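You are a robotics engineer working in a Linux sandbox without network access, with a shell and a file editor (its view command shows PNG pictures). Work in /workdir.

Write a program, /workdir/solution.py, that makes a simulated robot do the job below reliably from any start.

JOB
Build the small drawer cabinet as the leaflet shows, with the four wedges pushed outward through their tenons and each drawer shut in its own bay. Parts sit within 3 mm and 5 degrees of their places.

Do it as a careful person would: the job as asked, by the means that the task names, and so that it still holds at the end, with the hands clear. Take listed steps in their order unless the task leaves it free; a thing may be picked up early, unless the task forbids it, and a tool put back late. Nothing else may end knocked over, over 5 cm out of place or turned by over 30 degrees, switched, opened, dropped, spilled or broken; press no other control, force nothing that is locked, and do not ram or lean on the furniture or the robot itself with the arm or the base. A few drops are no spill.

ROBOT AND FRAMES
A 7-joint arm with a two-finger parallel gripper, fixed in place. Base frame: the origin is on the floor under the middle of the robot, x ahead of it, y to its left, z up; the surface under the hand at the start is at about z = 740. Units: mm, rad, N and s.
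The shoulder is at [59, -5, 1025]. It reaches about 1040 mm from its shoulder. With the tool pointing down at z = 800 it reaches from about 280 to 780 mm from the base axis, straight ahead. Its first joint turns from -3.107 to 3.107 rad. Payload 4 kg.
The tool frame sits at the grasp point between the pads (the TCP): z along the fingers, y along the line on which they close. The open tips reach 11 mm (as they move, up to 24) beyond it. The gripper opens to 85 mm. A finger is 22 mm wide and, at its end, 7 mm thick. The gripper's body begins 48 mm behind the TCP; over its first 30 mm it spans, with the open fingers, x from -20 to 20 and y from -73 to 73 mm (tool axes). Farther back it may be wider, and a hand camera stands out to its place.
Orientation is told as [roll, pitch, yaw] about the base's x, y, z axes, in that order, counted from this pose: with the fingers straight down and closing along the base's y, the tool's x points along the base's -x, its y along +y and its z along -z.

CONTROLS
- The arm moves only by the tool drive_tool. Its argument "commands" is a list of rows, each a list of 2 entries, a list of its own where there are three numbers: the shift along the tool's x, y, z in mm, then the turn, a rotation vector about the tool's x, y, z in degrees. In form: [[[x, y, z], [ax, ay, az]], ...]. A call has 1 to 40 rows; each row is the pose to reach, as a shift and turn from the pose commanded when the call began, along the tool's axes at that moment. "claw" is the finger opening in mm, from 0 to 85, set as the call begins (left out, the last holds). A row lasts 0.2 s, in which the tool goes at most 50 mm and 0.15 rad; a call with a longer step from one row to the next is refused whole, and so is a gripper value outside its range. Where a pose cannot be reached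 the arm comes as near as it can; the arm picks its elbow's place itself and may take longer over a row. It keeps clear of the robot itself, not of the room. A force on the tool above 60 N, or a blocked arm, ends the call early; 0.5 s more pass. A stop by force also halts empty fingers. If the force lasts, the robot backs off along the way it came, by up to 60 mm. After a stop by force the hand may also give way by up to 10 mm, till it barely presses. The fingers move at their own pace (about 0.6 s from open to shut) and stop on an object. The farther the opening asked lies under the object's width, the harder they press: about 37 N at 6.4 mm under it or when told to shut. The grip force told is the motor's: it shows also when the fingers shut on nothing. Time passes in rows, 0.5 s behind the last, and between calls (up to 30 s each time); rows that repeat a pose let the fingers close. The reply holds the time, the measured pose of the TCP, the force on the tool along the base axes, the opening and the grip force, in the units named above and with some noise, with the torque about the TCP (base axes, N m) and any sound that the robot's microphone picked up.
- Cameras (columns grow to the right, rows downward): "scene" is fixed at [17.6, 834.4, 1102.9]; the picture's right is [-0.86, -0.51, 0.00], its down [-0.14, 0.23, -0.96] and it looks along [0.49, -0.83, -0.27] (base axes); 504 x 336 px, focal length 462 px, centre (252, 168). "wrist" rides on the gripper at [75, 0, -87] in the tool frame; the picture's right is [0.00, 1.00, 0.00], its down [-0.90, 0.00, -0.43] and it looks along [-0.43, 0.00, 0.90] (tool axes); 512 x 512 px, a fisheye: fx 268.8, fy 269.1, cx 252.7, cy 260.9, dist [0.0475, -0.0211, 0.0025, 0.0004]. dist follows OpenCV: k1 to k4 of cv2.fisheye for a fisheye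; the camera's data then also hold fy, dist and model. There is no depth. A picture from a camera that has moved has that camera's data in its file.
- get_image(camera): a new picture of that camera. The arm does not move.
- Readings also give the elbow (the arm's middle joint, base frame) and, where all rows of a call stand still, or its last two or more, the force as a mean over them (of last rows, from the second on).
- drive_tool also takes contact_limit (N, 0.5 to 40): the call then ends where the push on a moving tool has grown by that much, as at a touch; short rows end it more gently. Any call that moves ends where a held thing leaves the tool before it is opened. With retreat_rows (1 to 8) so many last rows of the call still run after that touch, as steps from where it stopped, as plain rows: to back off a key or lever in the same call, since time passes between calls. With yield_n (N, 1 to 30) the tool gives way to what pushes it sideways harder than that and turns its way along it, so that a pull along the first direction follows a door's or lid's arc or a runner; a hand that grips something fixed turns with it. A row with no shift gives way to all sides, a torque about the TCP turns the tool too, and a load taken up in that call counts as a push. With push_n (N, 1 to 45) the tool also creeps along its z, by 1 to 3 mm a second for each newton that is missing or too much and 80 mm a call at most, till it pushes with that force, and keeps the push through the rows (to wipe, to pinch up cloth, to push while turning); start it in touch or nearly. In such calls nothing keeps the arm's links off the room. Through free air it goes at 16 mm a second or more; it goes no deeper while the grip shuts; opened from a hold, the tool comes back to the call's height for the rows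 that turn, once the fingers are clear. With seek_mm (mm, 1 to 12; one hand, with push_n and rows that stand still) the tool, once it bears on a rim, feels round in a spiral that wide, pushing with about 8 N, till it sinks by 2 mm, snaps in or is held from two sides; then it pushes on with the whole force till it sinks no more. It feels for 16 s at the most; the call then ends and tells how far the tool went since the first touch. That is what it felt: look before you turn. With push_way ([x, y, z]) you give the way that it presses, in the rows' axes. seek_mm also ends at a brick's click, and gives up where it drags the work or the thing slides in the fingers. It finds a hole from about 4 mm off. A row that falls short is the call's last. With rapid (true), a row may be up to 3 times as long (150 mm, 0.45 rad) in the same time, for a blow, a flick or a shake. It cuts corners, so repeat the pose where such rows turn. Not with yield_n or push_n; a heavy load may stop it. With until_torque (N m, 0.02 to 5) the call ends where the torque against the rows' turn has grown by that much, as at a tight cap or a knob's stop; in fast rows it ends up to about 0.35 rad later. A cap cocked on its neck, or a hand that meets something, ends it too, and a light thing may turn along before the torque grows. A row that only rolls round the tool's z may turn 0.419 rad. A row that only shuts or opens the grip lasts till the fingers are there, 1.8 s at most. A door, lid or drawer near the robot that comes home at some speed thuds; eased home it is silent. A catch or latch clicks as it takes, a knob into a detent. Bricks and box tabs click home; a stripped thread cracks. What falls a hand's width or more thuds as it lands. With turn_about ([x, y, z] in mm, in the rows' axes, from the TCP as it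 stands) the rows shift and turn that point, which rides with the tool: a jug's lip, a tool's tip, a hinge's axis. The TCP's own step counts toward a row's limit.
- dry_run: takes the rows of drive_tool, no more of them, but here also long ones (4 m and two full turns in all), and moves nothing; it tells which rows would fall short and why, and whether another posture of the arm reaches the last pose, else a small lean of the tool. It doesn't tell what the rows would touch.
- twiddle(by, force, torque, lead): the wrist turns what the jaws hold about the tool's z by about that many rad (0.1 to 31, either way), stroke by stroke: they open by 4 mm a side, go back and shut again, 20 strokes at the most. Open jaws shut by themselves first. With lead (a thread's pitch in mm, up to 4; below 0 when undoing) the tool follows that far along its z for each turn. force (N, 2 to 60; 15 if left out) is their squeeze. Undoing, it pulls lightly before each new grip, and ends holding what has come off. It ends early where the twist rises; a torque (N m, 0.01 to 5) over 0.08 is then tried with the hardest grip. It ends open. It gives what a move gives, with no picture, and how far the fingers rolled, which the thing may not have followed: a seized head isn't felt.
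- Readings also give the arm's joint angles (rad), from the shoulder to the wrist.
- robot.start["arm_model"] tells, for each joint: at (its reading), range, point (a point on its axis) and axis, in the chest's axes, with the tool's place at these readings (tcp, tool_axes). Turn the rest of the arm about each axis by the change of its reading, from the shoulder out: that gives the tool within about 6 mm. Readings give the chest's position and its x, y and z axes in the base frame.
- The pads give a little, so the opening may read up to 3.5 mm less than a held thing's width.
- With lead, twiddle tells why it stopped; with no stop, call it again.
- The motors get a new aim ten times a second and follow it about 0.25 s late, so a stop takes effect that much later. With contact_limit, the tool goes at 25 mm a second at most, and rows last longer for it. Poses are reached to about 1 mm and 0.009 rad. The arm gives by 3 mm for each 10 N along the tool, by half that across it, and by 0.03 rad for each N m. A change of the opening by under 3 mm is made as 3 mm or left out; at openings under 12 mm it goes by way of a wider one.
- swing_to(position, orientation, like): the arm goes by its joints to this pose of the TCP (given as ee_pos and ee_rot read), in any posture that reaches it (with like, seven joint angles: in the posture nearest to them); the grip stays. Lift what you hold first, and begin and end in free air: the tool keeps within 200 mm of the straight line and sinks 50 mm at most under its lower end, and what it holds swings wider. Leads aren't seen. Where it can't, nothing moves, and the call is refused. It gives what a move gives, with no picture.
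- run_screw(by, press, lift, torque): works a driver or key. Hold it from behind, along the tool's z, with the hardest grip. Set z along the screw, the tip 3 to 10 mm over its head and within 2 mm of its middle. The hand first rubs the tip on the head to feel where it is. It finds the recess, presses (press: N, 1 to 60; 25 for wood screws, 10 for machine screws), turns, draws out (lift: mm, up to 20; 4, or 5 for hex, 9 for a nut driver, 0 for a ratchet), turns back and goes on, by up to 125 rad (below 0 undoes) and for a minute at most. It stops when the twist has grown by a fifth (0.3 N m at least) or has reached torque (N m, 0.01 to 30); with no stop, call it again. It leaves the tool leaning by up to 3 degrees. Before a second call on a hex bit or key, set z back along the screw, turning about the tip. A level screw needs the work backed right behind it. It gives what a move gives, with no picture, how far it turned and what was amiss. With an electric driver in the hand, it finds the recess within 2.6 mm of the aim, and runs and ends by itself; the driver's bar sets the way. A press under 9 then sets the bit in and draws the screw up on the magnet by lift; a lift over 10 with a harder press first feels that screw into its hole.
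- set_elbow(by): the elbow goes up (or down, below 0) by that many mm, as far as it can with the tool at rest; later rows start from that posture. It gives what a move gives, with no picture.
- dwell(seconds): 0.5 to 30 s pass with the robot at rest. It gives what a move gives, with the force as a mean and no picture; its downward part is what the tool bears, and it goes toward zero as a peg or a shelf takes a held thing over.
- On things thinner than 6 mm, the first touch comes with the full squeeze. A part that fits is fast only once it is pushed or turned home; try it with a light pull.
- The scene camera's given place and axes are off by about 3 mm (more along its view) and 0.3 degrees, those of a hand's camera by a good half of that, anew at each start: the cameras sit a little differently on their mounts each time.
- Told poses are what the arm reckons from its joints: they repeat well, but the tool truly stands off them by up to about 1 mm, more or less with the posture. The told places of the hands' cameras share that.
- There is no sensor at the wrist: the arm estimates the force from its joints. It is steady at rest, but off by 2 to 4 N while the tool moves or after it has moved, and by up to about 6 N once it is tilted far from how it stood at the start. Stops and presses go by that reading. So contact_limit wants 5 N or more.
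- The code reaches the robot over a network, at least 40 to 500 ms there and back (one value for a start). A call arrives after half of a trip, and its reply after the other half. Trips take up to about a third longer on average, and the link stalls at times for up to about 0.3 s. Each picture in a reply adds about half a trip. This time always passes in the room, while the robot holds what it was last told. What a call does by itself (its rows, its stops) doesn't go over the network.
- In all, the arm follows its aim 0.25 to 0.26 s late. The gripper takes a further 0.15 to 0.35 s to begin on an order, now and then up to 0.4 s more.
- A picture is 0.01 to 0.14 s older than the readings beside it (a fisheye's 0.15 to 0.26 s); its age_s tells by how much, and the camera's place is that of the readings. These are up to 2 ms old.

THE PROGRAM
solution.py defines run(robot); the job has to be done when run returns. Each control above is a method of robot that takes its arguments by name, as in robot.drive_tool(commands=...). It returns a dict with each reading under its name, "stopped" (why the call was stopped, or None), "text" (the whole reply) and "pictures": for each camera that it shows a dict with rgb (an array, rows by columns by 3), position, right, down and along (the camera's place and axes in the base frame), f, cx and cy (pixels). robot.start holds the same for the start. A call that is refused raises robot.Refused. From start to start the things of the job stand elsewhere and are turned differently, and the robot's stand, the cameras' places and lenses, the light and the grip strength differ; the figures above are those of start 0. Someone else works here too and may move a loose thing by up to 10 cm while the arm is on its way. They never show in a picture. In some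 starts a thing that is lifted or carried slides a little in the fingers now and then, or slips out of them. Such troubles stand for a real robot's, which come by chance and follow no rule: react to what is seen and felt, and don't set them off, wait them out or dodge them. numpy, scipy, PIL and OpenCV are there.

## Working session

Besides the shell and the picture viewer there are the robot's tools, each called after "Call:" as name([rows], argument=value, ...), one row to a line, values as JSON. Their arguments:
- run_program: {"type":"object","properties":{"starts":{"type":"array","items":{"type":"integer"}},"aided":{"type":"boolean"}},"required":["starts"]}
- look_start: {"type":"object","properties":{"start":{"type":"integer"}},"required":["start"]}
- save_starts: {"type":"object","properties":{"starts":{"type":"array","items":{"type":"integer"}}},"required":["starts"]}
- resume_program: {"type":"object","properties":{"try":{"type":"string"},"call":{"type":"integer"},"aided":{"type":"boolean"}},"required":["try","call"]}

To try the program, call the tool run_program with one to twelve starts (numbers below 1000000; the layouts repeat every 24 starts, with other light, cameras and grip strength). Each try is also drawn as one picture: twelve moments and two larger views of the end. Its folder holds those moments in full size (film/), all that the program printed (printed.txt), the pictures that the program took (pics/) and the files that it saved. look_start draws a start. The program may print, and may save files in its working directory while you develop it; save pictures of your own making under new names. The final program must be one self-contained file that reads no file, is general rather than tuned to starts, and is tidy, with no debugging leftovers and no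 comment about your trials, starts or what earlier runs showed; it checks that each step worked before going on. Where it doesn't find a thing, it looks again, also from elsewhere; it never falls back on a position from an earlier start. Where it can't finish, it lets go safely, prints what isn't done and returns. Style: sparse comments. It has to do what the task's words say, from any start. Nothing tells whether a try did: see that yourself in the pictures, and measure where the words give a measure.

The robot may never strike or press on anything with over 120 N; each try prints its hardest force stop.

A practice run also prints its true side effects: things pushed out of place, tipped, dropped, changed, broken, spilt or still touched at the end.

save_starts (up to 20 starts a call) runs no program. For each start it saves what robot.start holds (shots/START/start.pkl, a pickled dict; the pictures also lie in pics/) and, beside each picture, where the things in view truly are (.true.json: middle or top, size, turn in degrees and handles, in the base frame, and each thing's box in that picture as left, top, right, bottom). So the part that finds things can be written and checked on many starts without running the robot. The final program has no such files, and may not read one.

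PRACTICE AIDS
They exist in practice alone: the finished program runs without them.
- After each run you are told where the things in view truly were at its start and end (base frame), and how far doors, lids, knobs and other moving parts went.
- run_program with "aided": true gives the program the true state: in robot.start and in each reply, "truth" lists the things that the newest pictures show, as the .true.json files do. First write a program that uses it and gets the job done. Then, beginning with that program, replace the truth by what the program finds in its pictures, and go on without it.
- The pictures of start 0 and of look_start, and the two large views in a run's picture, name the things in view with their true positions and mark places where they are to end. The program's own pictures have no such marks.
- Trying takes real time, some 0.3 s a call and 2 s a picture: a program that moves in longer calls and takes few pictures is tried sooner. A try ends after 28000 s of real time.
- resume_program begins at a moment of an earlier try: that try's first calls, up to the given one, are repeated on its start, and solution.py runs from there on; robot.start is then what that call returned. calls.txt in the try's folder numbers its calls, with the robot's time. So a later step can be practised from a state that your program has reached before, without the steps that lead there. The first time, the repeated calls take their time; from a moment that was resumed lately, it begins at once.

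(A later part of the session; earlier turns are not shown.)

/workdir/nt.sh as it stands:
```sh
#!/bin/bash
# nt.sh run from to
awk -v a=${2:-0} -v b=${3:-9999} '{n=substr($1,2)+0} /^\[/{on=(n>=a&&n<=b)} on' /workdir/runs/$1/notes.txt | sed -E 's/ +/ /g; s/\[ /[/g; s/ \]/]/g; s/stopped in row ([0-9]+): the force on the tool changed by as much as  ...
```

Call:
run_program(starts=[48,54,50,58,60,61,62,63,64,65,66,67])

```text
start 48: the program ran to its end; ended at 389 s after 145 calls; force stops 0; side effects: none; picture: runs/045_start48/film.png
truly, at the start (base frame, mm): cabinet plinth middle [522.0, -30.0, 752.0], turned -90.0 degrees; left cabinet side middle [574.0, 382.0, 850.0], turned -90.0 degrees; right cabinet side middle [574.0, 332.0, 850.0], turned -90.0 degrees; white back panel middle [647.0, -30.0, 822.0], turned -90.0 degrees; brown divider middle [574.0, 280.0, 775.0], turned -90.0 degrees; brown divider middle [574.0, 236.0, 775.0], turned -90.0 degrees; brown divider middle [574.0, 192.0, 775.0], turned -90.0 degrees; brown divider middle [574.0, 148.0, 775.0], turned -90.0 degrees; lipped shelf middle [433.0, -275.0, 751.0], turned 92.0 degrees; lipped shelf middle [548.0, -369.0, 751.0], turned 88.0 degrees; crested top board middle [662.0, -288.0, 769.0], turned -91.0 degrees; dark wedge middle [410.0, 36.0, 748.0], turned 96.0 degrees; dark wedge middle [725.0, 121.0, 748.0], turned -51.0 degrees; dark wedge middle [395.0, -30.0, 748.0], turned 23.0 degrees; dark wedge middle [600.0, -9.0, 748.0], turned -88.0 degrees; blue drawer middle [474.0, 407.0, 760.0], turned 176.0 degrees
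truly, at the end (base frame, mm): cabinet plinth middle [482.0, -80.0, 752.0], turned -50.0 degrees; left cabinet side middle [574.0, 382.0, 850.0], turned -90.0 degrees; right cabinet side middle [574.0, 332.0, 850.0], turned -90.0 degrees; white back panel middle [647.0, -30.0, 822.0], turned -90.0 degrees; brown divider middle [574.0, 280.0, 775.0], turned -90.0 degrees; brown divider middle [574.0, 236.0, 775.0], turned -90.0 degrees; brown divider middle [574.0, 192.0, 775.0], turned -90.0 degrees; brown divider middle [574.0, 148.0, 775.0], turned -90.0 degrees; lipped shelf middle [433.0, -275.0, 751.0], turned 92.0 degrees; lipped shelf middle [548.0, -369.0, 751.0], turned 88.0 degrees; crested top board middle [662.0, -288.0, 769.0], turned -91.0 degrees; dark wedge middle [725.0, 121.0, 748.0], turned -51.0 degrees; dark wedge middle [439.0, -273.0, 753.0], turned 2.0 degrees; dark wedge middle [578.0, 5.0, 748.0], turned -30.0 degrees; blue drawer middle [474.0, 407.0, 760.0], turned 176.0 degrees; red drawer middle [415.0, 269.0, 760.0], turned 77.0 degrees
Stopped: there is no way to move the wedge on. Not done: right side, left side, back, bottom divider, bottom divider, lower shelf, lower divider, upper shelf, upper divider, top, wedge, wedge, wedge, wedge, blue drawer, red drawer, yellow drawer

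start 54: the program ran to its end; ended at 1126 s after 456 calls; force stops 0; side effects: none; picture: runs/045_start54/film.png
truly, at the start (base frame, mm): cabinet plinth middle [551.0, 256.0, 752.0], turned -38.0 degrees; left cabinet side middle [277.0, 605.0, 850.0], turned -45.0 degrees; right cabinet side middle [312.0, 570.0, 850.0], turned -45.0 degrees; white back panel middle [620.0, 366.0, 822.0], turned -45.0 degrees; brown divider middle [349.0, 533.0, 775.0], turned -45.0 degrees; brown divider middle [380.0, 502.0, 775.0], turned -45.0 degrees; brown divider middle [411.0, 471.0, 775.0], turned -45.0 degrees; brown divider middle [443.0, 440.0, 775.0], turned -45.0 degrees; lipped shelf middle [651.0, -1.0, 751.0], turned -47.0 degrees; lipped shelf middle [784.0, 36.0, 751.0], turned -33.0 degrees; crested top board middle [890.0, 128.0, 769.0], turned 135.0 degrees; dark wedge middle [569.0, 516.0, 748.0], turned 108.0 degrees; dark wedge middle [514.0, 121.0, 748.0], turned -58.0 degrees; dark wedge middle [435.0, 210.0, 748.0], turned 128.0 degrees; blue drawer middle [155.0, 532.0, 760.0], turned -87.0 degrees; red drawer middle [286.0, 425.0, 760.0], turned -40.0 degrees
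truly, at the end (base frame, mm): cabinet plinth middle [551.0, 256.0, 752.0], turned -38.0 degrees; left cabinet side middle [468.0, 320.0, 850.0], turned -38.0 degrees; right cabinet side middle [634.0, 192.0, 851.0], turned -38.0 degrees; brown divider middle [550.0, 254.0, 891.0], turned -38.0 degrees; brown divider middle [549.0, 254.0, 836.0], turned -38.0 degrees; lipped shelf middle [548.0, 252.0, 818.0], turned -38.0 degrees; lipped shelf middle [548.0, 252.0, 873.0], turned -37.0 degrees; crested top board middle [551.0, 256.0, 945.0], turned 142.0 degrees; dark wedge middle [619.0, 177.0, 936.0], turned -37.0 degrees; dark wedge middle [644.0, 209.0, 936.0], turned -38.0 degrees; dark wedge middle [458.0, 303.0, 936.0], turned 142.0 degrees; dark wedge middle [483.0, 334.0, 936.0], turned 142.0 degrees; blue drawer middle [488.0, 288.0, 784.0], turned -38.0 degrees; red drawer middle [544.0, 246.0, 784.0], turned -38.0 degrees; yellow drawer middle [598.0, 204.0, 784.0], turned -38.0 degrees

start 50: the program ran to its end; ended at 1012 s after 493 calls; force stops 0; side effects: none; picture: runs/045_start50/film.png
truly, at the start (base frame, mm): cabinet plinth middle [532.0, 277.0, 752.0], turned -45.0 degrees; left cabinet side middle [277.0, 605.0, 850.0], turned -45.0 degrees; right cabinet side middle [312.0, 570.0, 850.0], turned -45.0 degrees; white back panel middle [620.0, 366.0, 822.0], turned -45.0 degrees; brown divider middle [349.0, 533.0, 775.0], turned -45.0 degrees; brown divider middle [380.0, 502.0, 775.0], turned -45.0 degrees; brown divider middle [411.0, 471.0, 775.0], turned -45.0 degrees; brown divider middle [443.0, 440.0, 775.0], turned -45.0 degrees; lipped shelf middle [711.0, -64.0, 751.0], turned 127.0 degrees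; lipped shelf middle [723.0, 97.0, 751.0], turned -45.0 degrees; crested top board middle [859.0, 125.0, 769.0], turned -45.0 degrees; dark wedge middle [575.0, 348.0, 748.0], turned 139.0 degrees; dark wedge middle [614.0, 67.0, 748.0], turned -20.0 degrees; dark wedge middle [428.0, 225.0, 748.0], turned -27.0 degrees; dark wedge middle [507.0, 120.0, 748.0], turned -35.0 degrees; blue drawer middle [166.0, 554.0, 760.0], turned -148.0 degrees
truly, at the end (base frame, mm): cabinet plinth middle [533.0, 279.0, 752.0], turned -25.0 degrees; left cabinet side middle [438.0, 323.0, 850.0], turned -24.0 degrees; right cabinet side middle [629.0, 235.0, 850.0], turned -25.0 degrees; lipped shelf middle [531.0, 274.0, 872.0], turned -24.0 degrees; lipped shelf middle [532.0, 274.0, 817.0], turned -25.0 degrees; crested top board middle [534.0, 279.0, 945.0], turned -25.0 degrees; dark wedge middle [449.0, 340.0, 936.0], turned 156.0 degrees; dark wedge middle [619.0, 218.0, 936.0], turned -25.0 degrees; dark wedge middle [432.0, 304.0, 936.0], turned 156.0 degrees; dark wedge middle [635.0, 255.0, 936.0], turned -25.0 degrees; blue drawer middle [466.0, 297.0, 784.0], turned -25.0 degrees; red drawer middle [529.0, 268.0, 784.0], turned -25.0 degrees; yellow drawer middle [592.0, 239.0, 784.0], turned -25.0 degrees

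start 58: the program ran to its end; ended at 1948 s after 746 calls; force stops 0; side effects: none; picture: runs/045_start58/film.png
truly, at the start (base frame, mm): cabinet plinth middle [601.0, 216.0, 752.0], turned -42.0 degrees; left cabinet side middle [348.0, 535.0, 850.0], turned -45.0 degrees; right cabinet side middle [383.0, 499.0, 850.0], turned -45.0 degrees; white back panel middle [691.0, 295.0, 822.0], turned -45.0 degrees; brown divider middle [420.0, 463.0, 775.0], turned -45.0 degrees; brown divider middle [451.0, 431.0, 775.0], turned -45.0 degrees; brown divider middle [482.0, 400.0, 775.0], turned -45.0 degrees; brown divider middle [513.0, 369.0, 775.0], turned -45.0 degrees; lipped shelf middle [730.0, -60.0, 751.0], turned -45.0 degrees; lipped shelf middle [802.0, 3.0, 751.0], turned -46.0 degrees; crested top board middle [945.0, 45.0, 769.0], turned -48.0 degrees; dark wedge middle [540.0, 130.0, 748.0], turned 165.0 degrees; dark wedge middle [549.0, 45.0, 748.0], turned -36.0 degrees; dark wedge middle [773.0, 144.0, 748.0], turned -41.0 degrees; dark wedge middle [441.0, 164.0, 748.0], turned 56.0 degrees; blue drawer middle [221.0, 450.0, 760.0], turned -34.0 degrees
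truly, at the end (base frame, mm): cabinet plinth middle [602.0, 217.0, 752.0], turned -42.0 degrees; left cabinet side middle [524.0, 288.0, 850.0], turned -42.0 degrees; right cabinet side middle [680.0, 146.0, 850.0], turned -42.0 degrees; brown divider middle [601.0, 216.0, 891.0], turned -43.0 degrees; brown divider middle [600.0, 216.0, 836.0], turned -42.0 degrees; lipped shelf middle [598.0, 213.0, 872.0], turned -42.0 degrees; lipped shelf middle [599.0, 214.0, 817.0], turned -42.0 degrees; crested top board middle [602.0, 217.0, 945.0], turned -42.0 degrees; dark wedge middle [513.0, 271.0, 936.0], turned 138.0 degrees; dark wedge middle [540.0, 301.0, 936.0], turned 138.0 degrees; dark wedge middle [664.0, 133.0, 936.0], turned -42.0 degrees; dark wedge middle [691.0, 162.0, 936.0], turned -42.0 degrees; blue drawer middle [543.0, 255.0, 784.0], turned -42.0 degrees; red drawer middle [594.0, 207.0, 784.0], turned -42.0 degrees; yellow drawer middle [645.0, 161.0, 784.0], turned -42.0 degrees

start 60: the program ran to its end; ended at 1202 s after 436 calls; force stops 0; side effects: none; picture: runs/045_start60/film.png
truly, at the start (base frame, mm): cabinet plinth middle [488.0, 223.0, 752.0], turned -42.0 degrees; left cabinet side middle [242.0, 570.0, 850.0], turned -45.0 degrees; right cabinet side middle [277.0, 535.0, 850.0], turned -45.0 degrees; white back panel middle [585.0, 330.0, 822.0], turned -45.0 degrees; brown divider middle [314.0, 498.0, 775.0], turned -45.0 degrees; brown divider middle [345.0, 467.0, 775.0], turned -45.0 degrees; brown divider middle [376.0, 436.0, 775.0], turned -45.0 degrees; brown divider middle [407.0, 405.0, 775.0], turned -45.0 degrees; lipped shelf middle [635.0, -46.0, 751.0], turned -52.0 degrees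; lipped shelf middle [732.0, 29.0, 751.0], turned -42.0 degrees; crested top board middle [775.0, 167.0, 769.0], turned -48.0 degrees; dark wedge middle [574.0, 590.0, 748.0], turned 169.0 degrees; dark wedge middle [423.0, 148.0, 748.0], turned -59.0 degrees; dark wedge middle [511.0, 56.0, 748.0], turned -140.0 degrees; blue drawer middle [285.0, 713.0, 760.0], turned 147.0 degrees; red drawer middle [210.0, 398.0, 760.0], turned 71.0 degrees
truly, at the end (base frame, mm): cabinet plinth middle [445.0, 220.0, 752.0], turned -15.0 degrees; left cabinet side middle [337.0, 248.0, 865.0], turned -15.0 degrees; right cabinet side middle [546.0, 193.0, 851.0], turned -15.0 degrees; white back panel middle [452.0, 257.0, 840.0], turned -15.0 degrees; lipped shelf middle [441.0, 213.0, 817.0], turned -14.0 degrees; crested top board middle [447.0, 219.0, 953.0], turned 165.0 degrees; dark wedge middle [619.0, 62.0, 748.0], turned -165.0 degrees; dark wedge middle [545.0, 214.0, 937.0], turned -15.0 degrees; dark wedge middle [361.0, 263.0, 950.0], turned 168.0 degrees; dark wedge middle [534.0, 176.0, 937.0], turned -16.0 degrees; blue drawer middle [285.0, 713.0, 760.0], turned 147.0 degrees; red drawer middle [210.0, 398.0, 760.0], turned 71.0 degrees; yellow drawer middle [267.0, 265.0, 760.0], turned 38.0 degrees
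Stopped: the cabinet is not where it was. Not done: wedge, blue drawer, red drawer, yellow drawer

start 61: the program ran to its end; ended at 1078 s after 484 calls; force stops 0; side effects: none; picture: runs/045_start61/film.png
truly, at the start (base frame, mm): cabinet plinth middle [518.0, 311.0, 752.0], turned -51.0 degrees; left cabinet side middle [242.0, 641.0, 850.0], turned -45.0 degrees; right cabinet side middle [277.0, 605.0, 850.0], turned -45.0 degrees; white back panel middle [585.0, 401.0, 822.0], turned -45.0 degrees; brown divider middle [314.0, 569.0, 775.0], turned -45.0 degrees; brown divider middle [345.0, 537.0, 775.0], turned -45.0 degrees; brown divider middle [376.0, 506.0, 775.0], turned -45.0 degrees; brown divider middle [407.0, 475.0, 775.0], turned -45.0 degrees; lipped shelf middle [634.0, 45.0, 751.0], turned -43.0 degrees; lipped shelf middle [701.0, 123.0, 751.0], turned -45.0 degrees; crested top board middle [802.0, 186.0, 769.0], turned -47.0 degrees; dark wedge middle [339.0, 340.0, 748.0], turned -95.0 degrees; dark wedge middle [287.0, 373.0, 748.0], turned 104.0 degrees; dark wedge middle [425.0, 243.0, 748.0], turned 143.0 degrees; dark wedge middle [473.0, 180.0, 748.0], turned 160.0 degrees; blue drawer middle [251.0, 452.0, 760.0], turned 135.0 degrees
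truly, at the end (base frame, mm): cabinet plinth middle [519.0, 312.0, 752.0], turned -25.0 degrees; left cabinet side middle [423.0, 356.0, 850.0], turned -25.0 degrees; right cabinet side middle [614.0, 268.0, 850.0], turned -25.0 degrees; brown divider middle [518.0, 310.0, 891.0], turned -25.0 degrees; brown divider middle [518.0, 310.0, 836.0], turned -25.0 degrees; lipped shelf middle [517.0, 308.0, 872.0], turned -25.0 degrees; lipped shelf middle [516.0, 308.0, 817.0], turned -25.0 degrees; crested top board middle [519.0, 313.0, 945.0], turned -25.0 degrees; dark wedge middle [435.0, 373.0, 936.0], turned 156.0 degrees; dark wedge middle [603.0, 252.0, 936.0], turned -26.0 degrees; dark wedge middle [418.0, 337.0, 936.0], turned 156.0 degrees; dark wedge middle [620.0, 288.0, 936.0], turned -25.0 degrees; blue drawer middle [451.0, 330.0, 784.0], turned -25.0 degrees; red drawer middle [514.0, 301.0, 784.0], turned -25.0 degrees; yellow drawer middle [576.0, 273.0, 784.0], turned -25.0 degrees

start 62: the program ran to its end; ended at 1381 s after 612 calls; force stops 0; side effects: none; picture: runs/045_start62/film.png
truly, at the start (base frame, mm): cabinet plinth middle [565.0, 257.0, 752.0], turned -47.0 degrees; left cabinet side middle [312.0, 570.0, 850.0], turned -45.0 degrees; right cabinet side middle [348.0, 535.0, 850.0], turned -45.0 degrees; white back panel middle [655.0, 330.0, 822.0], turned -45.0 degrees; brown divider middle [385.0, 498.0, 775.0], turned -45.0 degrees; brown divider middle [416.0, 467.0, 775.0], turned -45.0 degrees; brown divider middle [447.0, 436.0, 775.0], turned -45.0 degrees; brown divider middle [478.0, 405.0, 775.0], turned -45.0 degrees; lipped shelf middle [714.0, -28.0, 751.0], turned -44.0 degrees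; lipped shelf middle [808.0, 18.0, 751.0], turned -46.0 degrees; crested top board middle [886.0, 115.0, 769.0], turned -42.0 degrees; dark wedge middle [407.0, 238.0, 748.0], turned -168.0 degrees; dark wedge middle [274.0, 366.0, 748.0], turned 157.0 degrees; dark wedge middle [521.0, 100.0, 748.0], turned -120.0 degrees; dark wedge middle [677.0, 142.0, 748.0], turned -123.0 degrees; blue drawer middle [184.0, 511.0, 760.0], turned 124.0 degrees
truly, at the end (base frame, mm): cabinet plinth middle [584.0, 240.0, 752.0], turned -25.0 degrees; left cabinet side middle [489.0, 285.0, 850.0], turned -25.0 degrees; right cabinet side middle [680.0, 195.0, 850.0], turned -25.0 degrees; brown divider middle [584.0, 239.0, 891.0], turned -25.0 degrees; brown divider middle [584.0, 239.0, 836.0], turned -25.0 degrees; lipped shelf middle [582.0, 235.0, 817.0], turned -25.0 degrees; lipped shelf middle [583.0, 236.0, 872.0], turned -25.0 degrees; crested top board middle [584.0, 240.0, 945.0], turned -25.0 degrees; dark wedge middle [667.0, 179.0, 936.0], turned -25.0 degrees; dark wedge middle [483.0, 266.0, 936.0], turned 155.0 degrees; dark wedge middle [685.0, 215.0, 936.0], turned -25.0 degrees; dark wedge middle [500.0, 302.0, 936.0], turned 155.0 degrees; blue drawer middle [517.0, 259.0, 784.0], turned -25.0 degrees; red drawer middle [579.0, 230.0, 784.0], turned -25.0 degrees; yellow drawer middle [641.0, 200.0, 784.0], turned -25.0 degrees

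start 63: the program ran to its end; ended at 1493 s after 576 calls; force stops 0; side effects: none; picture: runs/045_start63/film.png
truly, at the start (base frame, mm): cabinet plinth middle [553.0, 136.0, 752.0], turned -42.0 degrees; left cabinet side middle [277.0, 464.0, 850.0], turned -45.0 degrees; right cabinet side middle [312.0, 429.0, 850.0], turned -45.0 degrees; white back panel middle [620.0, 224.0, 822.0], turned -45.0 degrees; brown divider middle [349.0, 392.0, 775.0], turned -45.0 degrees; brown divider middle [380.0, 361.0, 775.0], turned -45.0 degrees; brown divider middle [411.0, 330.0, 775.0], turned -45.0 degrees; brown divider middle [443.0, 298.0, 775.0], turned -45.0 degrees; lipped shelf middle [690.0, -187.0, 751.0], turned 140.0 degrees; lipped shelf middle [758.0, -79.0, 751.0], turned -45.0 degrees; crested top board middle [872.0, 40.0, 769.0], turned -52.0 degrees; dark wedge middle [278.0, 363.0, 748.0], turned 136.0 degrees; dark wedge middle [477.0, 79.0, 748.0], turned -51.0 degrees; dark wedge middle [366.0, 99.0, 748.0], turned 174.0 degrees; dark wedge middle [551.0, -41.0, 748.0], turned -70.0 degrees; blue drawer middle [650.0, 332.0, 760.0], turned 78.0 degrees
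truly, at the end (base frame, mm): cabinet plinth middle [555.0, 136.0, 752.0], turned -41.0 degrees; left cabinet side middle [476.0, 206.0, 850.0], turned -41.0 degrees; right cabinet side middle [635.0, 67.0, 850.0], turned -41.0 degrees; brown divider middle [555.0, 135.0, 891.0], turned -41.0 degrees; brown divider middle [554.0, 134.0, 836.0], turned -41.0 degrees; lipped shelf middle [552.0, 132.0, 872.0], turned -41.0 degrees; lipped shelf middle [552.0, 132.0, 817.0], turned -41.0 degrees; crested top board middle [556.0, 136.0, 945.0], turned -41.0 degrees; dark wedge middle [465.0, 189.0, 936.0], turned 139.0 degrees; dark wedge middle [619.0, 53.0, 936.0], turned -41.0 degrees; dark wedge middle [492.0, 219.0, 936.0], turned 139.0 degrees; dark wedge middle [646.0, 84.0, 936.0], turned -41.0 degrees; blue drawer middle [495.0, 173.0, 784.0], turned -41.0 degrees; red drawer middle [547.0, 127.0, 784.0], turned -41.0 degrees; yellow drawer middle [600.0, 81.0, 784.0], turned -41.0 degrees

start 64: the program ran to its end; ended at 1742 s after 677 calls; force stops 0; side effects: none; picture: runs/045_start64/film.png
truly, at the start (base frame, mm): cabinet plinth middle [582.0, 258.0, 752.0], turned -47.0 degrees; left cabinet side middle [348.0, 605.0, 850.0], turned -45.0 degrees; right cabinet side middle [383.0, 570.0, 850.0], turned -45.0 degrees; white back panel middle [691.0, 366.0, 822.0], turned -45.0 degrees; brown divider middle [420.0, 533.0, 775.0], turned -45.0 degrees; brown divider middle [451.0, 502.0, 775.0], turned -45.0 degrees; brown divider middle [482.0, 471.0, 775.0], turned -45.0 degrees; brown divider middle [513.0, 440.0, 775.0], turned -45.0 degrees; lipped shelf middle [705.0, 10.0, 751.0], turned 124.0 degrees;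 lipped shelf middle [783.0, 104.0, 751.0], turned -45.0 degrees; crested top board middle [928.0, 173.0, 769.0], turned -57.0 degrees; dark wedge middle [594.0, 397.0, 748.0], turned -85.0 degrees; dark wedge middle [378.0, 331.0, 748.0], turned 131.0 degrees; dark wedge middle [425.0, 250.0, 748.0], turned -60.0 degrees; dark wedge middle [430.0, 368.0, 748.0], turned -152.0 degrees; blue drawer middle [240.0, 537.0, 760.0], turned 58.0 degrees
truly, at the end (base frame, mm): cabinet plinth middle [585.0, 274.0, 752.0], turned -8.0 degrees; left cabinet side middle [481.0, 288.0, 850.0], turned -8.0 degrees; right cabinet side middle [689.0, 260.0, 850.0], turned -8.0 degrees; lipped shelf middle [585.0, 268.0, 872.0], turned -8.0 degrees; lipped shelf middle [584.0, 268.0, 817.0], turned -8.0 degrees; crested top board middle [585.0, 274.0, 945.0], turned -8.0 degrees; dark wedge middle [688.0, 280.0, 936.0], turned -7.0 degrees; dark wedge middle [683.0, 241.0, 936.0], turned -8.0 degrees; dark wedge middle [482.0, 268.0, 936.0], turned 173.0 degrees; dark wedge middle [487.0, 307.0, 936.0], turned 172.0 degrees; blue drawer middle [514.0, 270.0, 784.0], turned -7.0 degrees; red drawer middle [582.0, 261.0, 784.0], turned -8.0 degrees; yellow drawer middle [651.0, 252.0, 784.0], turned -8.0 degrees

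start 65: the program ran to its end; ended at 1396 s after 531 calls; force stops 0; side effects: none; picture: runs/045_start65/film.png
truly, at the start (base frame, mm): cabinet plinth middle [533.0, 254.0, 752.0], turned -43.0 degrees; left cabinet side middle [277.0, 605.0, 850.0], turned -45.0 degrees; right cabinet side middle [312.0, 570.0, 850.0], turned -45.0 degrees; white back panel middle [620.0, 366.0, 822.0], turned -45.0 degrees; brown divider middle [349.0, 533.0, 775.0], turned -45.0 degrees; brown divider middle [380.0, 502.0, 775.0], turned -45.0 degrees; brown divider middle [411.0, 471.0, 775.0], turned -45.0 degrees; brown divider middle [443.0, 440.0, 775.0], turned -45.0 degrees; lipped shelf middle [640.0, 8.0, 751.0], turned -49.0 degrees; lipped shelf middle [755.0, 62.0, 751.0], turned -37.0 degrees; crested top board middle [828.0, 208.0, 769.0], turned -38.0 degrees; dark wedge middle [358.0, 277.0, 748.0], turned 43.0 degrees; dark wedge middle [344.0, 348.0, 748.0], turned -150.0 degrees; dark wedge middle [647.0, 444.0, 748.0], turned 122.0 degrees; dark wedge middle [405.0, 210.0, 748.0], turned 122.0 degrees; blue drawer middle [206.0, 636.0, 760.0], turned -3.0 degrees
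truly, at the end (base frame, mm): cabinet plinth middle [514.0, 271.0, 752.0], turned -15.0 degrees; left cabinet side middle [413.0, 298.0, 851.0], turned -15.0 degrees; right cabinet side middle [616.0, 244.0, 851.0], turned -15.0 degrees; lipped shelf middle [513.0, 266.0, 818.0], turned -15.0 degrees; lipped shelf middle [513.0, 267.0, 873.0], turned -15.0 degrees; crested top board middle [514.0, 271.0, 945.0], turned -15.0 degrees; dark wedge middle [420.0, 317.0, 936.0], turned 165.0 degrees; dark wedge middle [617.0, 264.0, 936.0], turned -15.0 degrees; dark wedge middle [410.0, 279.0, 936.0], turned 165.0 degrees; dark wedge middle [608.0, 226.0, 936.0], turned -15.0 degrees; blue drawer middle [444.0, 277.0, 784.0], turned -15.0 degrees; red drawer middle [511.0, 260.0, 784.0], turned -15.0 degrees; yellow drawer middle [577.0, 242.0, 784.0], turned -15.0 degrees

start 66: the program ran to its end; ended at 1059 s after 496 calls; force stops 0; side effects: none; picture: runs/045_start66/film.png
truly, at the start (base frame, mm): cabinet plinth middle [629.0, 155.0, 752.0], turned -44.0 degrees; left cabinet side middle [348.0, 464.0, 850.0], turned -45.0 degrees; right cabinet side middle [383.0, 429.0, 850.0], turned -45.0 degrees; white back panel middle [691.0, 224.0, 822.0], turned -45.0 degrees; brown divider middle [420.0, 392.0, 775.0], turned -45.0 degrees; brown divider middle [451.0, 361.0, 775.0], turned -45.0 degrees; brown divider middle [482.0, 330.0, 775.0], turned -45.0 degrees; brown divider middle [513.0, 298.0, 775.0], turned -45.0 degrees; lipped shelf middle [740.0, -124.0, 751.0], turned -45.0 degrees; lipped shelf middle [841.0, -72.0, 751.0], turned -43.0 degrees; crested top board middle [912.0, 68.0, 769.0], turned -44.0 degrees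; dark wedge middle [732.0, 289.0, 748.0], turned -161.0 degrees; dark wedge middle [387.0, 229.0, 748.0], turned 66.0 degrees; dark wedge middle [646.0, 7.0, 748.0], turned 107.0 degrees; dark wedge middle [464.0, 99.0, 748.0], turned 92.0 degrees; blue drawer middle [266.0, 325.0, 760.0], turned -22.0 degrees
truly, at the end (base frame, mm): cabinet plinth middle [629.0, 155.0, 752.0], turned -44.0 degrees; left cabinet side middle [554.0, 229.0, 851.0], turned -45.0 degrees; right cabinet side middle [704.0, 81.0, 850.0], turned -45.0 degrees; brown divider middle [627.0, 154.0, 891.0], turned -45.0 degrees; brown divider middle [628.0, 154.0, 836.0], turned -45.0 degrees; lipped shelf middle [626.0, 151.0, 818.0], turned -45.0 degrees; lipped shelf middle [625.0, 152.0, 873.0], turned -45.0 degrees; crested top board middle [629.0, 155.0, 945.0], turned -45.0 degrees; dark wedge middle [543.0, 213.0, 936.0], turned 135.0 degrees; dark wedge middle [570.0, 242.0, 936.0], turned 135.0 degrees; dark wedge middle [686.0, 70.0, 936.0], turned -44.0 degrees; dark wedge middle [716.0, 97.0, 936.0], turned -45.0 degrees; blue drawer middle [571.0, 195.0, 784.0], turned -45.0 degrees; red drawer middle [620.0, 146.0, 784.0], turned -45.0 degrees; yellow drawer middle [669.0, 98.0, 784.0], turned -45.0 degrees

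start 67: the program ran to its end; ended at 1233 s after 492 calls; force stops 0; side effects: none; picture: runs/045_start67/film.png
truly, at the start (base frame, mm): cabinet plinth middle [568.0, 342.0, 752.0], turned -31.0 degrees; left cabinet side middle [312.0, 641.0, 850.0], turned -45.0 degrees; right cabinet side middle [348.0, 605.0, 850.0], turned -45.0 degrees; white back panel middle [655.0, 401.0, 822.0], turned -45.0 degrees; brown divider middle [385.0, 569.0, 775.0], turned -45.0 degrees; brown divider middle [416.0, 537.0, 775.0], turned -45.0 degrees; brown divider middle [447.0, 506.0, 775.0], turned -45.0 degrees; brown divider middle [478.0, 475.0, 775.0], turned -45.0 degrees; lipped shelf middle [711.0, 18.0, 751.0], turned -47.0 degrees; lipped shelf middle [782.0, 117.0, 751.0], turned -48.0 degrees; crested top board middle [896.0, 172.0, 769.0], turned -44.0 degrees; dark wedge middle [400.0, 321.0, 748.0], turned 91.0 degrees; dark wedge middle [467.0, 262.0, 748.0], turned -27.0 degrees; dark wedge middle [512.0, 216.0, 748.0], turned 4.0 degrees; dark wedge middle [548.0, 163.0, 748.0], turned -65.0 degrees; blue drawer middle [728.0, 606.0, 760.0], turned 111.0 degrees
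truly, at the end (base frame, mm): cabinet plinth middle [571.0, 308.0, 752.0], turned -35.0 degrees; left cabinet side middle [485.0, 368.0, 851.0], turned -35.0 degrees; right cabinet side middle [658.0, 248.0, 851.0], turned -35.0 degrees; brown divider middle [570.0, 306.0, 836.0], turned -35.0 degrees; lipped shelf middle [568.0, 303.0, 873.0], turned -35.0 degrees; lipped shelf middle [568.0, 303.0, 818.0], turned -35.0 degrees; crested top board middle [571.0, 308.0, 945.0], turned -35.0 degrees; dark wedge middle [476.0, 350.0, 936.0], turned 145.0 degrees; dark wedge middle [642.0, 234.0, 936.0], turned -35.0 degrees; dark wedge middle [499.0, 383.0, 936.0], turned 145.0 degrees; dark wedge middle [666.0, 266.0, 936.0], turned -35.0 degrees; blue drawer middle [508.0, 336.0, 784.0], turned -35.0 degrees; red drawer middle [565.0, 298.0, 784.0], turned -35.0 degrees; yellow drawer middle [622.0, 258.0, 784.0], turned -35.0 degrees
```

```bash
cd /workdir; W=170 ./nt.sh 045_start48 40 150 | grep -v "follow\|elbow" | head -60
```

```text
[40 74] inspect wedge 0.77 0.15 
[42 76] inspect plinth 0.94 0.18 
[42 76] site [344.49 -91.49 0 0 0 40.]
[44 88] inspect wedge 0.72 0.16 
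[44 88] fetch wedge [228.75 -162.59 0 0 0 95.35] [160 105 0 0 0 -60.] [412.46 12.77 768.85 1.66 0.44] 10
[48 101] gripped wedge gap 10.0 off [-0.38 0.04 0.21 0.03 -0.08 0.19] F [-0.5 1.4 -2.1]
[50 106] route 22 True
[52 114] held wedge 0.67 0.67 44 [0.17 -0.39 0 -0 -0 0.03] [0.17 -0.44 0 -0 -0 0.03] nominal 
[59 129] inspect wedge 0.67 0.28 
[59 129] fetch wedge [294.33 -178.41 0 0 0 22.05] [685 -145 0 0 0 0.] [386.07 -33.3 768.85 -2.76 0.44] 10
[63 138] gripped wedge gap 10.0 off [-0.02 0.6 0.71 0.08 -0.02 0.08] F [2.6 -0.7 -1.]
[64 141] route 22 True
[65 145] stop stopped in row 15: the held thing left the tool; the commanded pose is now the measured one off 94.2 7.6 [2 0.9 -0.7] [-0.35 0.9 0.46 1.38 -0.13 1.17 -2.29]
[65 145] TROUBLE the arm was stopped on its way ['place_plinth', 'clear_away', 'fetch', 'carry', 'set_down', 'go', 'reach']
[65 145] route 22 True
[77 163] sighted wedge 70 [(0.87, 68), (0.82, 114), (0.82, 72), (0.8, 110), (0.76, 151)] (array([439., -279., 749., -3., -68., -85.]), '')
[87 182] examine [0.88, 0.98] 0.0 [439 -280 748 1 -65 -89.] 
[98 207] examine [0.88, 0.98, 1.14] 0.0 [439 -280 750 -2 -59 -87.] 
[100 224] overlook 0.92 336 [0.14 -0.39 -0.06] 
[102 226] inspect plinth 0.95 0.18 
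[102 226] site [345 -91.45 0 0 0 40.]
[107 244] gripped plinth gap 59.1 off [-0.39 -0.06 0.55 0.11 -0.17 -0.12] F [0.8 0.2 -0.9]
[108 247] route 22 True
[110 249] held plinth 0.82 0.82 268 [0.03 -0.04 -0.28 -0.16 -0.14 -0.07] [0.03 -0.05 -0.29 -0.18 -0.14 -0.07] nominal 
[116 260] inspect plinth 0.9 0.18 
[116 260] CHECKPOINT 0 calls 115
[119 269] inspect wedge 0.88 0.33 
[119 269] fetch wedge [273.74 26.37 0 0 0 -88.11] [260 5 0 0 0 -30.] [593.58 -9.73 766.06 0.03 0.44] 48
[123 281] gripped wedge gap 48.0 off [-0.14 -0.28 -0.22 0.16 0.1 -0.09] F [2.1 -1.2 -3.3]
[124 284] route 22 True
[126 287] held wedge 0.58 0.54 68 [-0.26 0.18 -0 0.01 0 0.01] [0 -0.31 -0 -0.02 0 -0.01] nominal 
[130 295] TROUBLE there is no way to move the wedge on ['build', 'choose', 'clear_away', 'fetch']
[132 307] overlook 0.95 336 [0.28 0.32 0.03] 
[132 307] TROUBLE there is no way to move the wedge on ['build', 'choose', 'clear_away', 'fetch']
[134 318] overlook 0.94 336 [0.11 -0.06 0.] 
[134 318] TROUBLE there is no way to move the wedge on ['build', 'choose', 'clear_away', 'fetch']
[136 329] overlook 0.95 336 [0.01 -0.14 -0.01] 
[136 329] TROUBLE there is no way to move the wedge on ['build', 'choose', 'clear_away', 'fetch']
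[138 339] overlook 0.94 336 [-0.02 0.02 0.] 
[138 339] TROUBLE there is no way to move the wedge on ['build', 'choose', 'clear_away', 'fetch']
[140 349] overlook 0.94 336 [0 -0 0.] 
[140 349] TROUBLE there is no way to move the wedge on ['build', 'choose', 'clear_away', 'fetch']
[142 360] overlook 0.95 336 [-0.01 0.06 -0.] 
[142 360] TROUBLE there is no way to move the wedge on ['build', 'choose', 'clear_away', 'fetch']
[144 371] overlook 0.95 336 [0.01 -0.02 -0.] 
[144 371] TROUBLE there is no way to move the wedge on ['build', 'choose', 'clear_away', 'fetch']
[144 371] FAILED there is no way to move the wedge on
[146 389] wall 554 cpu 147
```

```bash
cd /workdir && grep -n "CHECKPOINT 1[0-4]" runs/045_start60/notes.txt; W=175 ./nt.sh 045_start60 370 440 | grep -v "follow\|elbow\|route" | head -70
```

```text
277:[257 564] CHECKPOINT 10 calls 256
299:[282 615] CHECKPOINT 11 calls 281
322:[310 677] CHECKPOINT 12 calls 309
344:[335 723] CHECKPOINT 13 calls 334
[370 791] held wedge 0.59 0.62 22 [0.37 -0.27 0 -0 -0.01 0.01] [0.41 -0.29 0 0 -0.01 0.] nominal 
[370 791] cabinet 0.59 0.59 271 [-0.4 0.79 0.13 -0.02] [-0.39 0.97 0.07] 
[370 791] pushed True F [1.4 0.6 -1.4] missing [0.34 -0.81 0.38] lean [-0.03 -0.1 0.] 
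[372 794] held wedge 0.49 0.53 34 [0.22 -0.24 0 0 -0.01 0.02] [0.28 -0.25 0 0 -0.01 0.02] nominal 
[372 794] cabinet 0.58 0.58 268 [-0.53 0.54 0.08 -0.06] [-0.55 0.56 -0.05] 
[372 794] pushed True F [2.3 0.7 -0.1] missing [0.3 -0.1 0.23] lean [-0.07 -0.11 0.02] 
[377 809] overlook 0.55 976 [0.06 0.57 0.1] 
[377 809] seated wedge 0.74 0.87 40 [0.01 1.56 -0.22 -0.06 0.02 0.08] [-0.03 2.49 -0.29 -0.07 0.05 0.15] 
[379 817] overlook 0.57 1042 [-0.13 -0.4 -0.15] 
[379 817] seated wedge 0.74 0.89 40 [-0.07 1.57 -0.34 -0.09 0.01 0.12] [-0.19 2.41 -0.3 -0.13 0.04 0.21] 
[379 817] REDO
[383 829] gripped wedge gap 10.0 off [-0.27 -0.23 -0.3 0.29 0.11 -0.25] F [1.1 2.1 -0.6]
[385 833] room 2.231417341881496
[387 843] stop None off 10.5 0.2 [-1.7 -2.6 18.8] [2.93 -0.5 2.09 1.63 0.45 1.28 1.96]
[388 853] stop None off 9.6 0.7 [2.1 1.6 -0.6] [2.96 -0.64 1.61 1.06 0.69 1.97 1.83]
[389 858] stop None off 48.4 0.7 [-0.5 0.1 0.2] [3.06 -0.68 1.66 0.94 0.76 1.99 1.87]
[391 860] REFUSED it found no way there; nothing moved
[393 870] stop None off 21.5 2.7 [13.9 4.6 36.7] [2.9 -0.52 2.02 1.62 0.51 1.28 1.92]
[393 870] TROUBLE the arm finds no way ['build', 'secure', 'put_in', 'go']
[395 895] stop None off 18.9 1.9 [0.3 1 0.2] [2.97 -0.53 1.86 1.09 0.52 1.87 1.96]
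[396 902] stop None off 45.9 0.5 [1.1 -0.5 -1.3] [3.06 -0.73 1.59 0.94 0.82 2.01 1.84]
[398 904] REFUSED it found no way there; nothing moved
[399 905] TROUBLE the arm finds no way ['recover', 'put_back', 'set_down', 'go']
[401 937] REFUSED it found no way there; nothing moved
[402 943] stop None off 51.6 0.7 [0.1 0.7 -0.4] [3.06 -0.71 1.56 0.91 0.82 2.05 1.84]
[404 950] REFUSED it found no way there; nothing moved
[405 952] TROUBLE the arm finds no way ['recover', 'put_back', 'set_down', 'go']
[407 984] REFUSED it found no way there; nothing moved
[408 989] stop None off 49.5 0.8 [1.3 0.5 0.4] [3.06 -0.72 1.55 0.91 0.83 2.05 1.84]
[410 995] REFUSED it found no way there; nothing moved
[411 997] TROUBLE the arm finds no way ['recover', 'put_back', 'set_down', 'go']
[413 1029] REFUSED it found no way there; nothing moved
[414 1035] stop None off 51.2 0.2 [0.9 -0.1 0.3] [3.06 -0.71 1.57 0.91 0.82 2.05 1.85]
[416 1042] REFUSED it found no way there; nothing moved
[417 1043] TROUBLE the arm finds no way ['recover', 'put_back', 'set_down', 'go']
[419 1074] REFUSED it found no way there; nothing moved
[420 1078] stop None off 53.5 3.0 [-1.4 1.3 -1.4] [3.06 -0.72 1.57 0.91 0.8 2.05 1.88]
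[422 1086] REFUSED it found no way there; nothing moved
[423 1087] TROUBLE the arm finds no way ['recover', 'put_back', 'set_down', 'go']
[425 1113] held wedge 0.51 0.52 48 [0.14 -0.92 -0 0 -0 0.02] [0.15 -1.07 -0 0 -0 0.02] nominal 
[432 1128] overlook 0.17 1046 [-9.53 -10.53 2.91] 
[432 1128] TROUBLE the cabinet is not where it was ['recover', 'overlook']
[435 1162] overlook 0.16 1047 [0.85 -7.86 -2.58] 
[435 1162] TROUBLE the cabinet is not where it was ['recover', 'overlook']
[435 1162] FAILED the cabinet is not where it was
[437 1202] wall 1807 cpu 465
```

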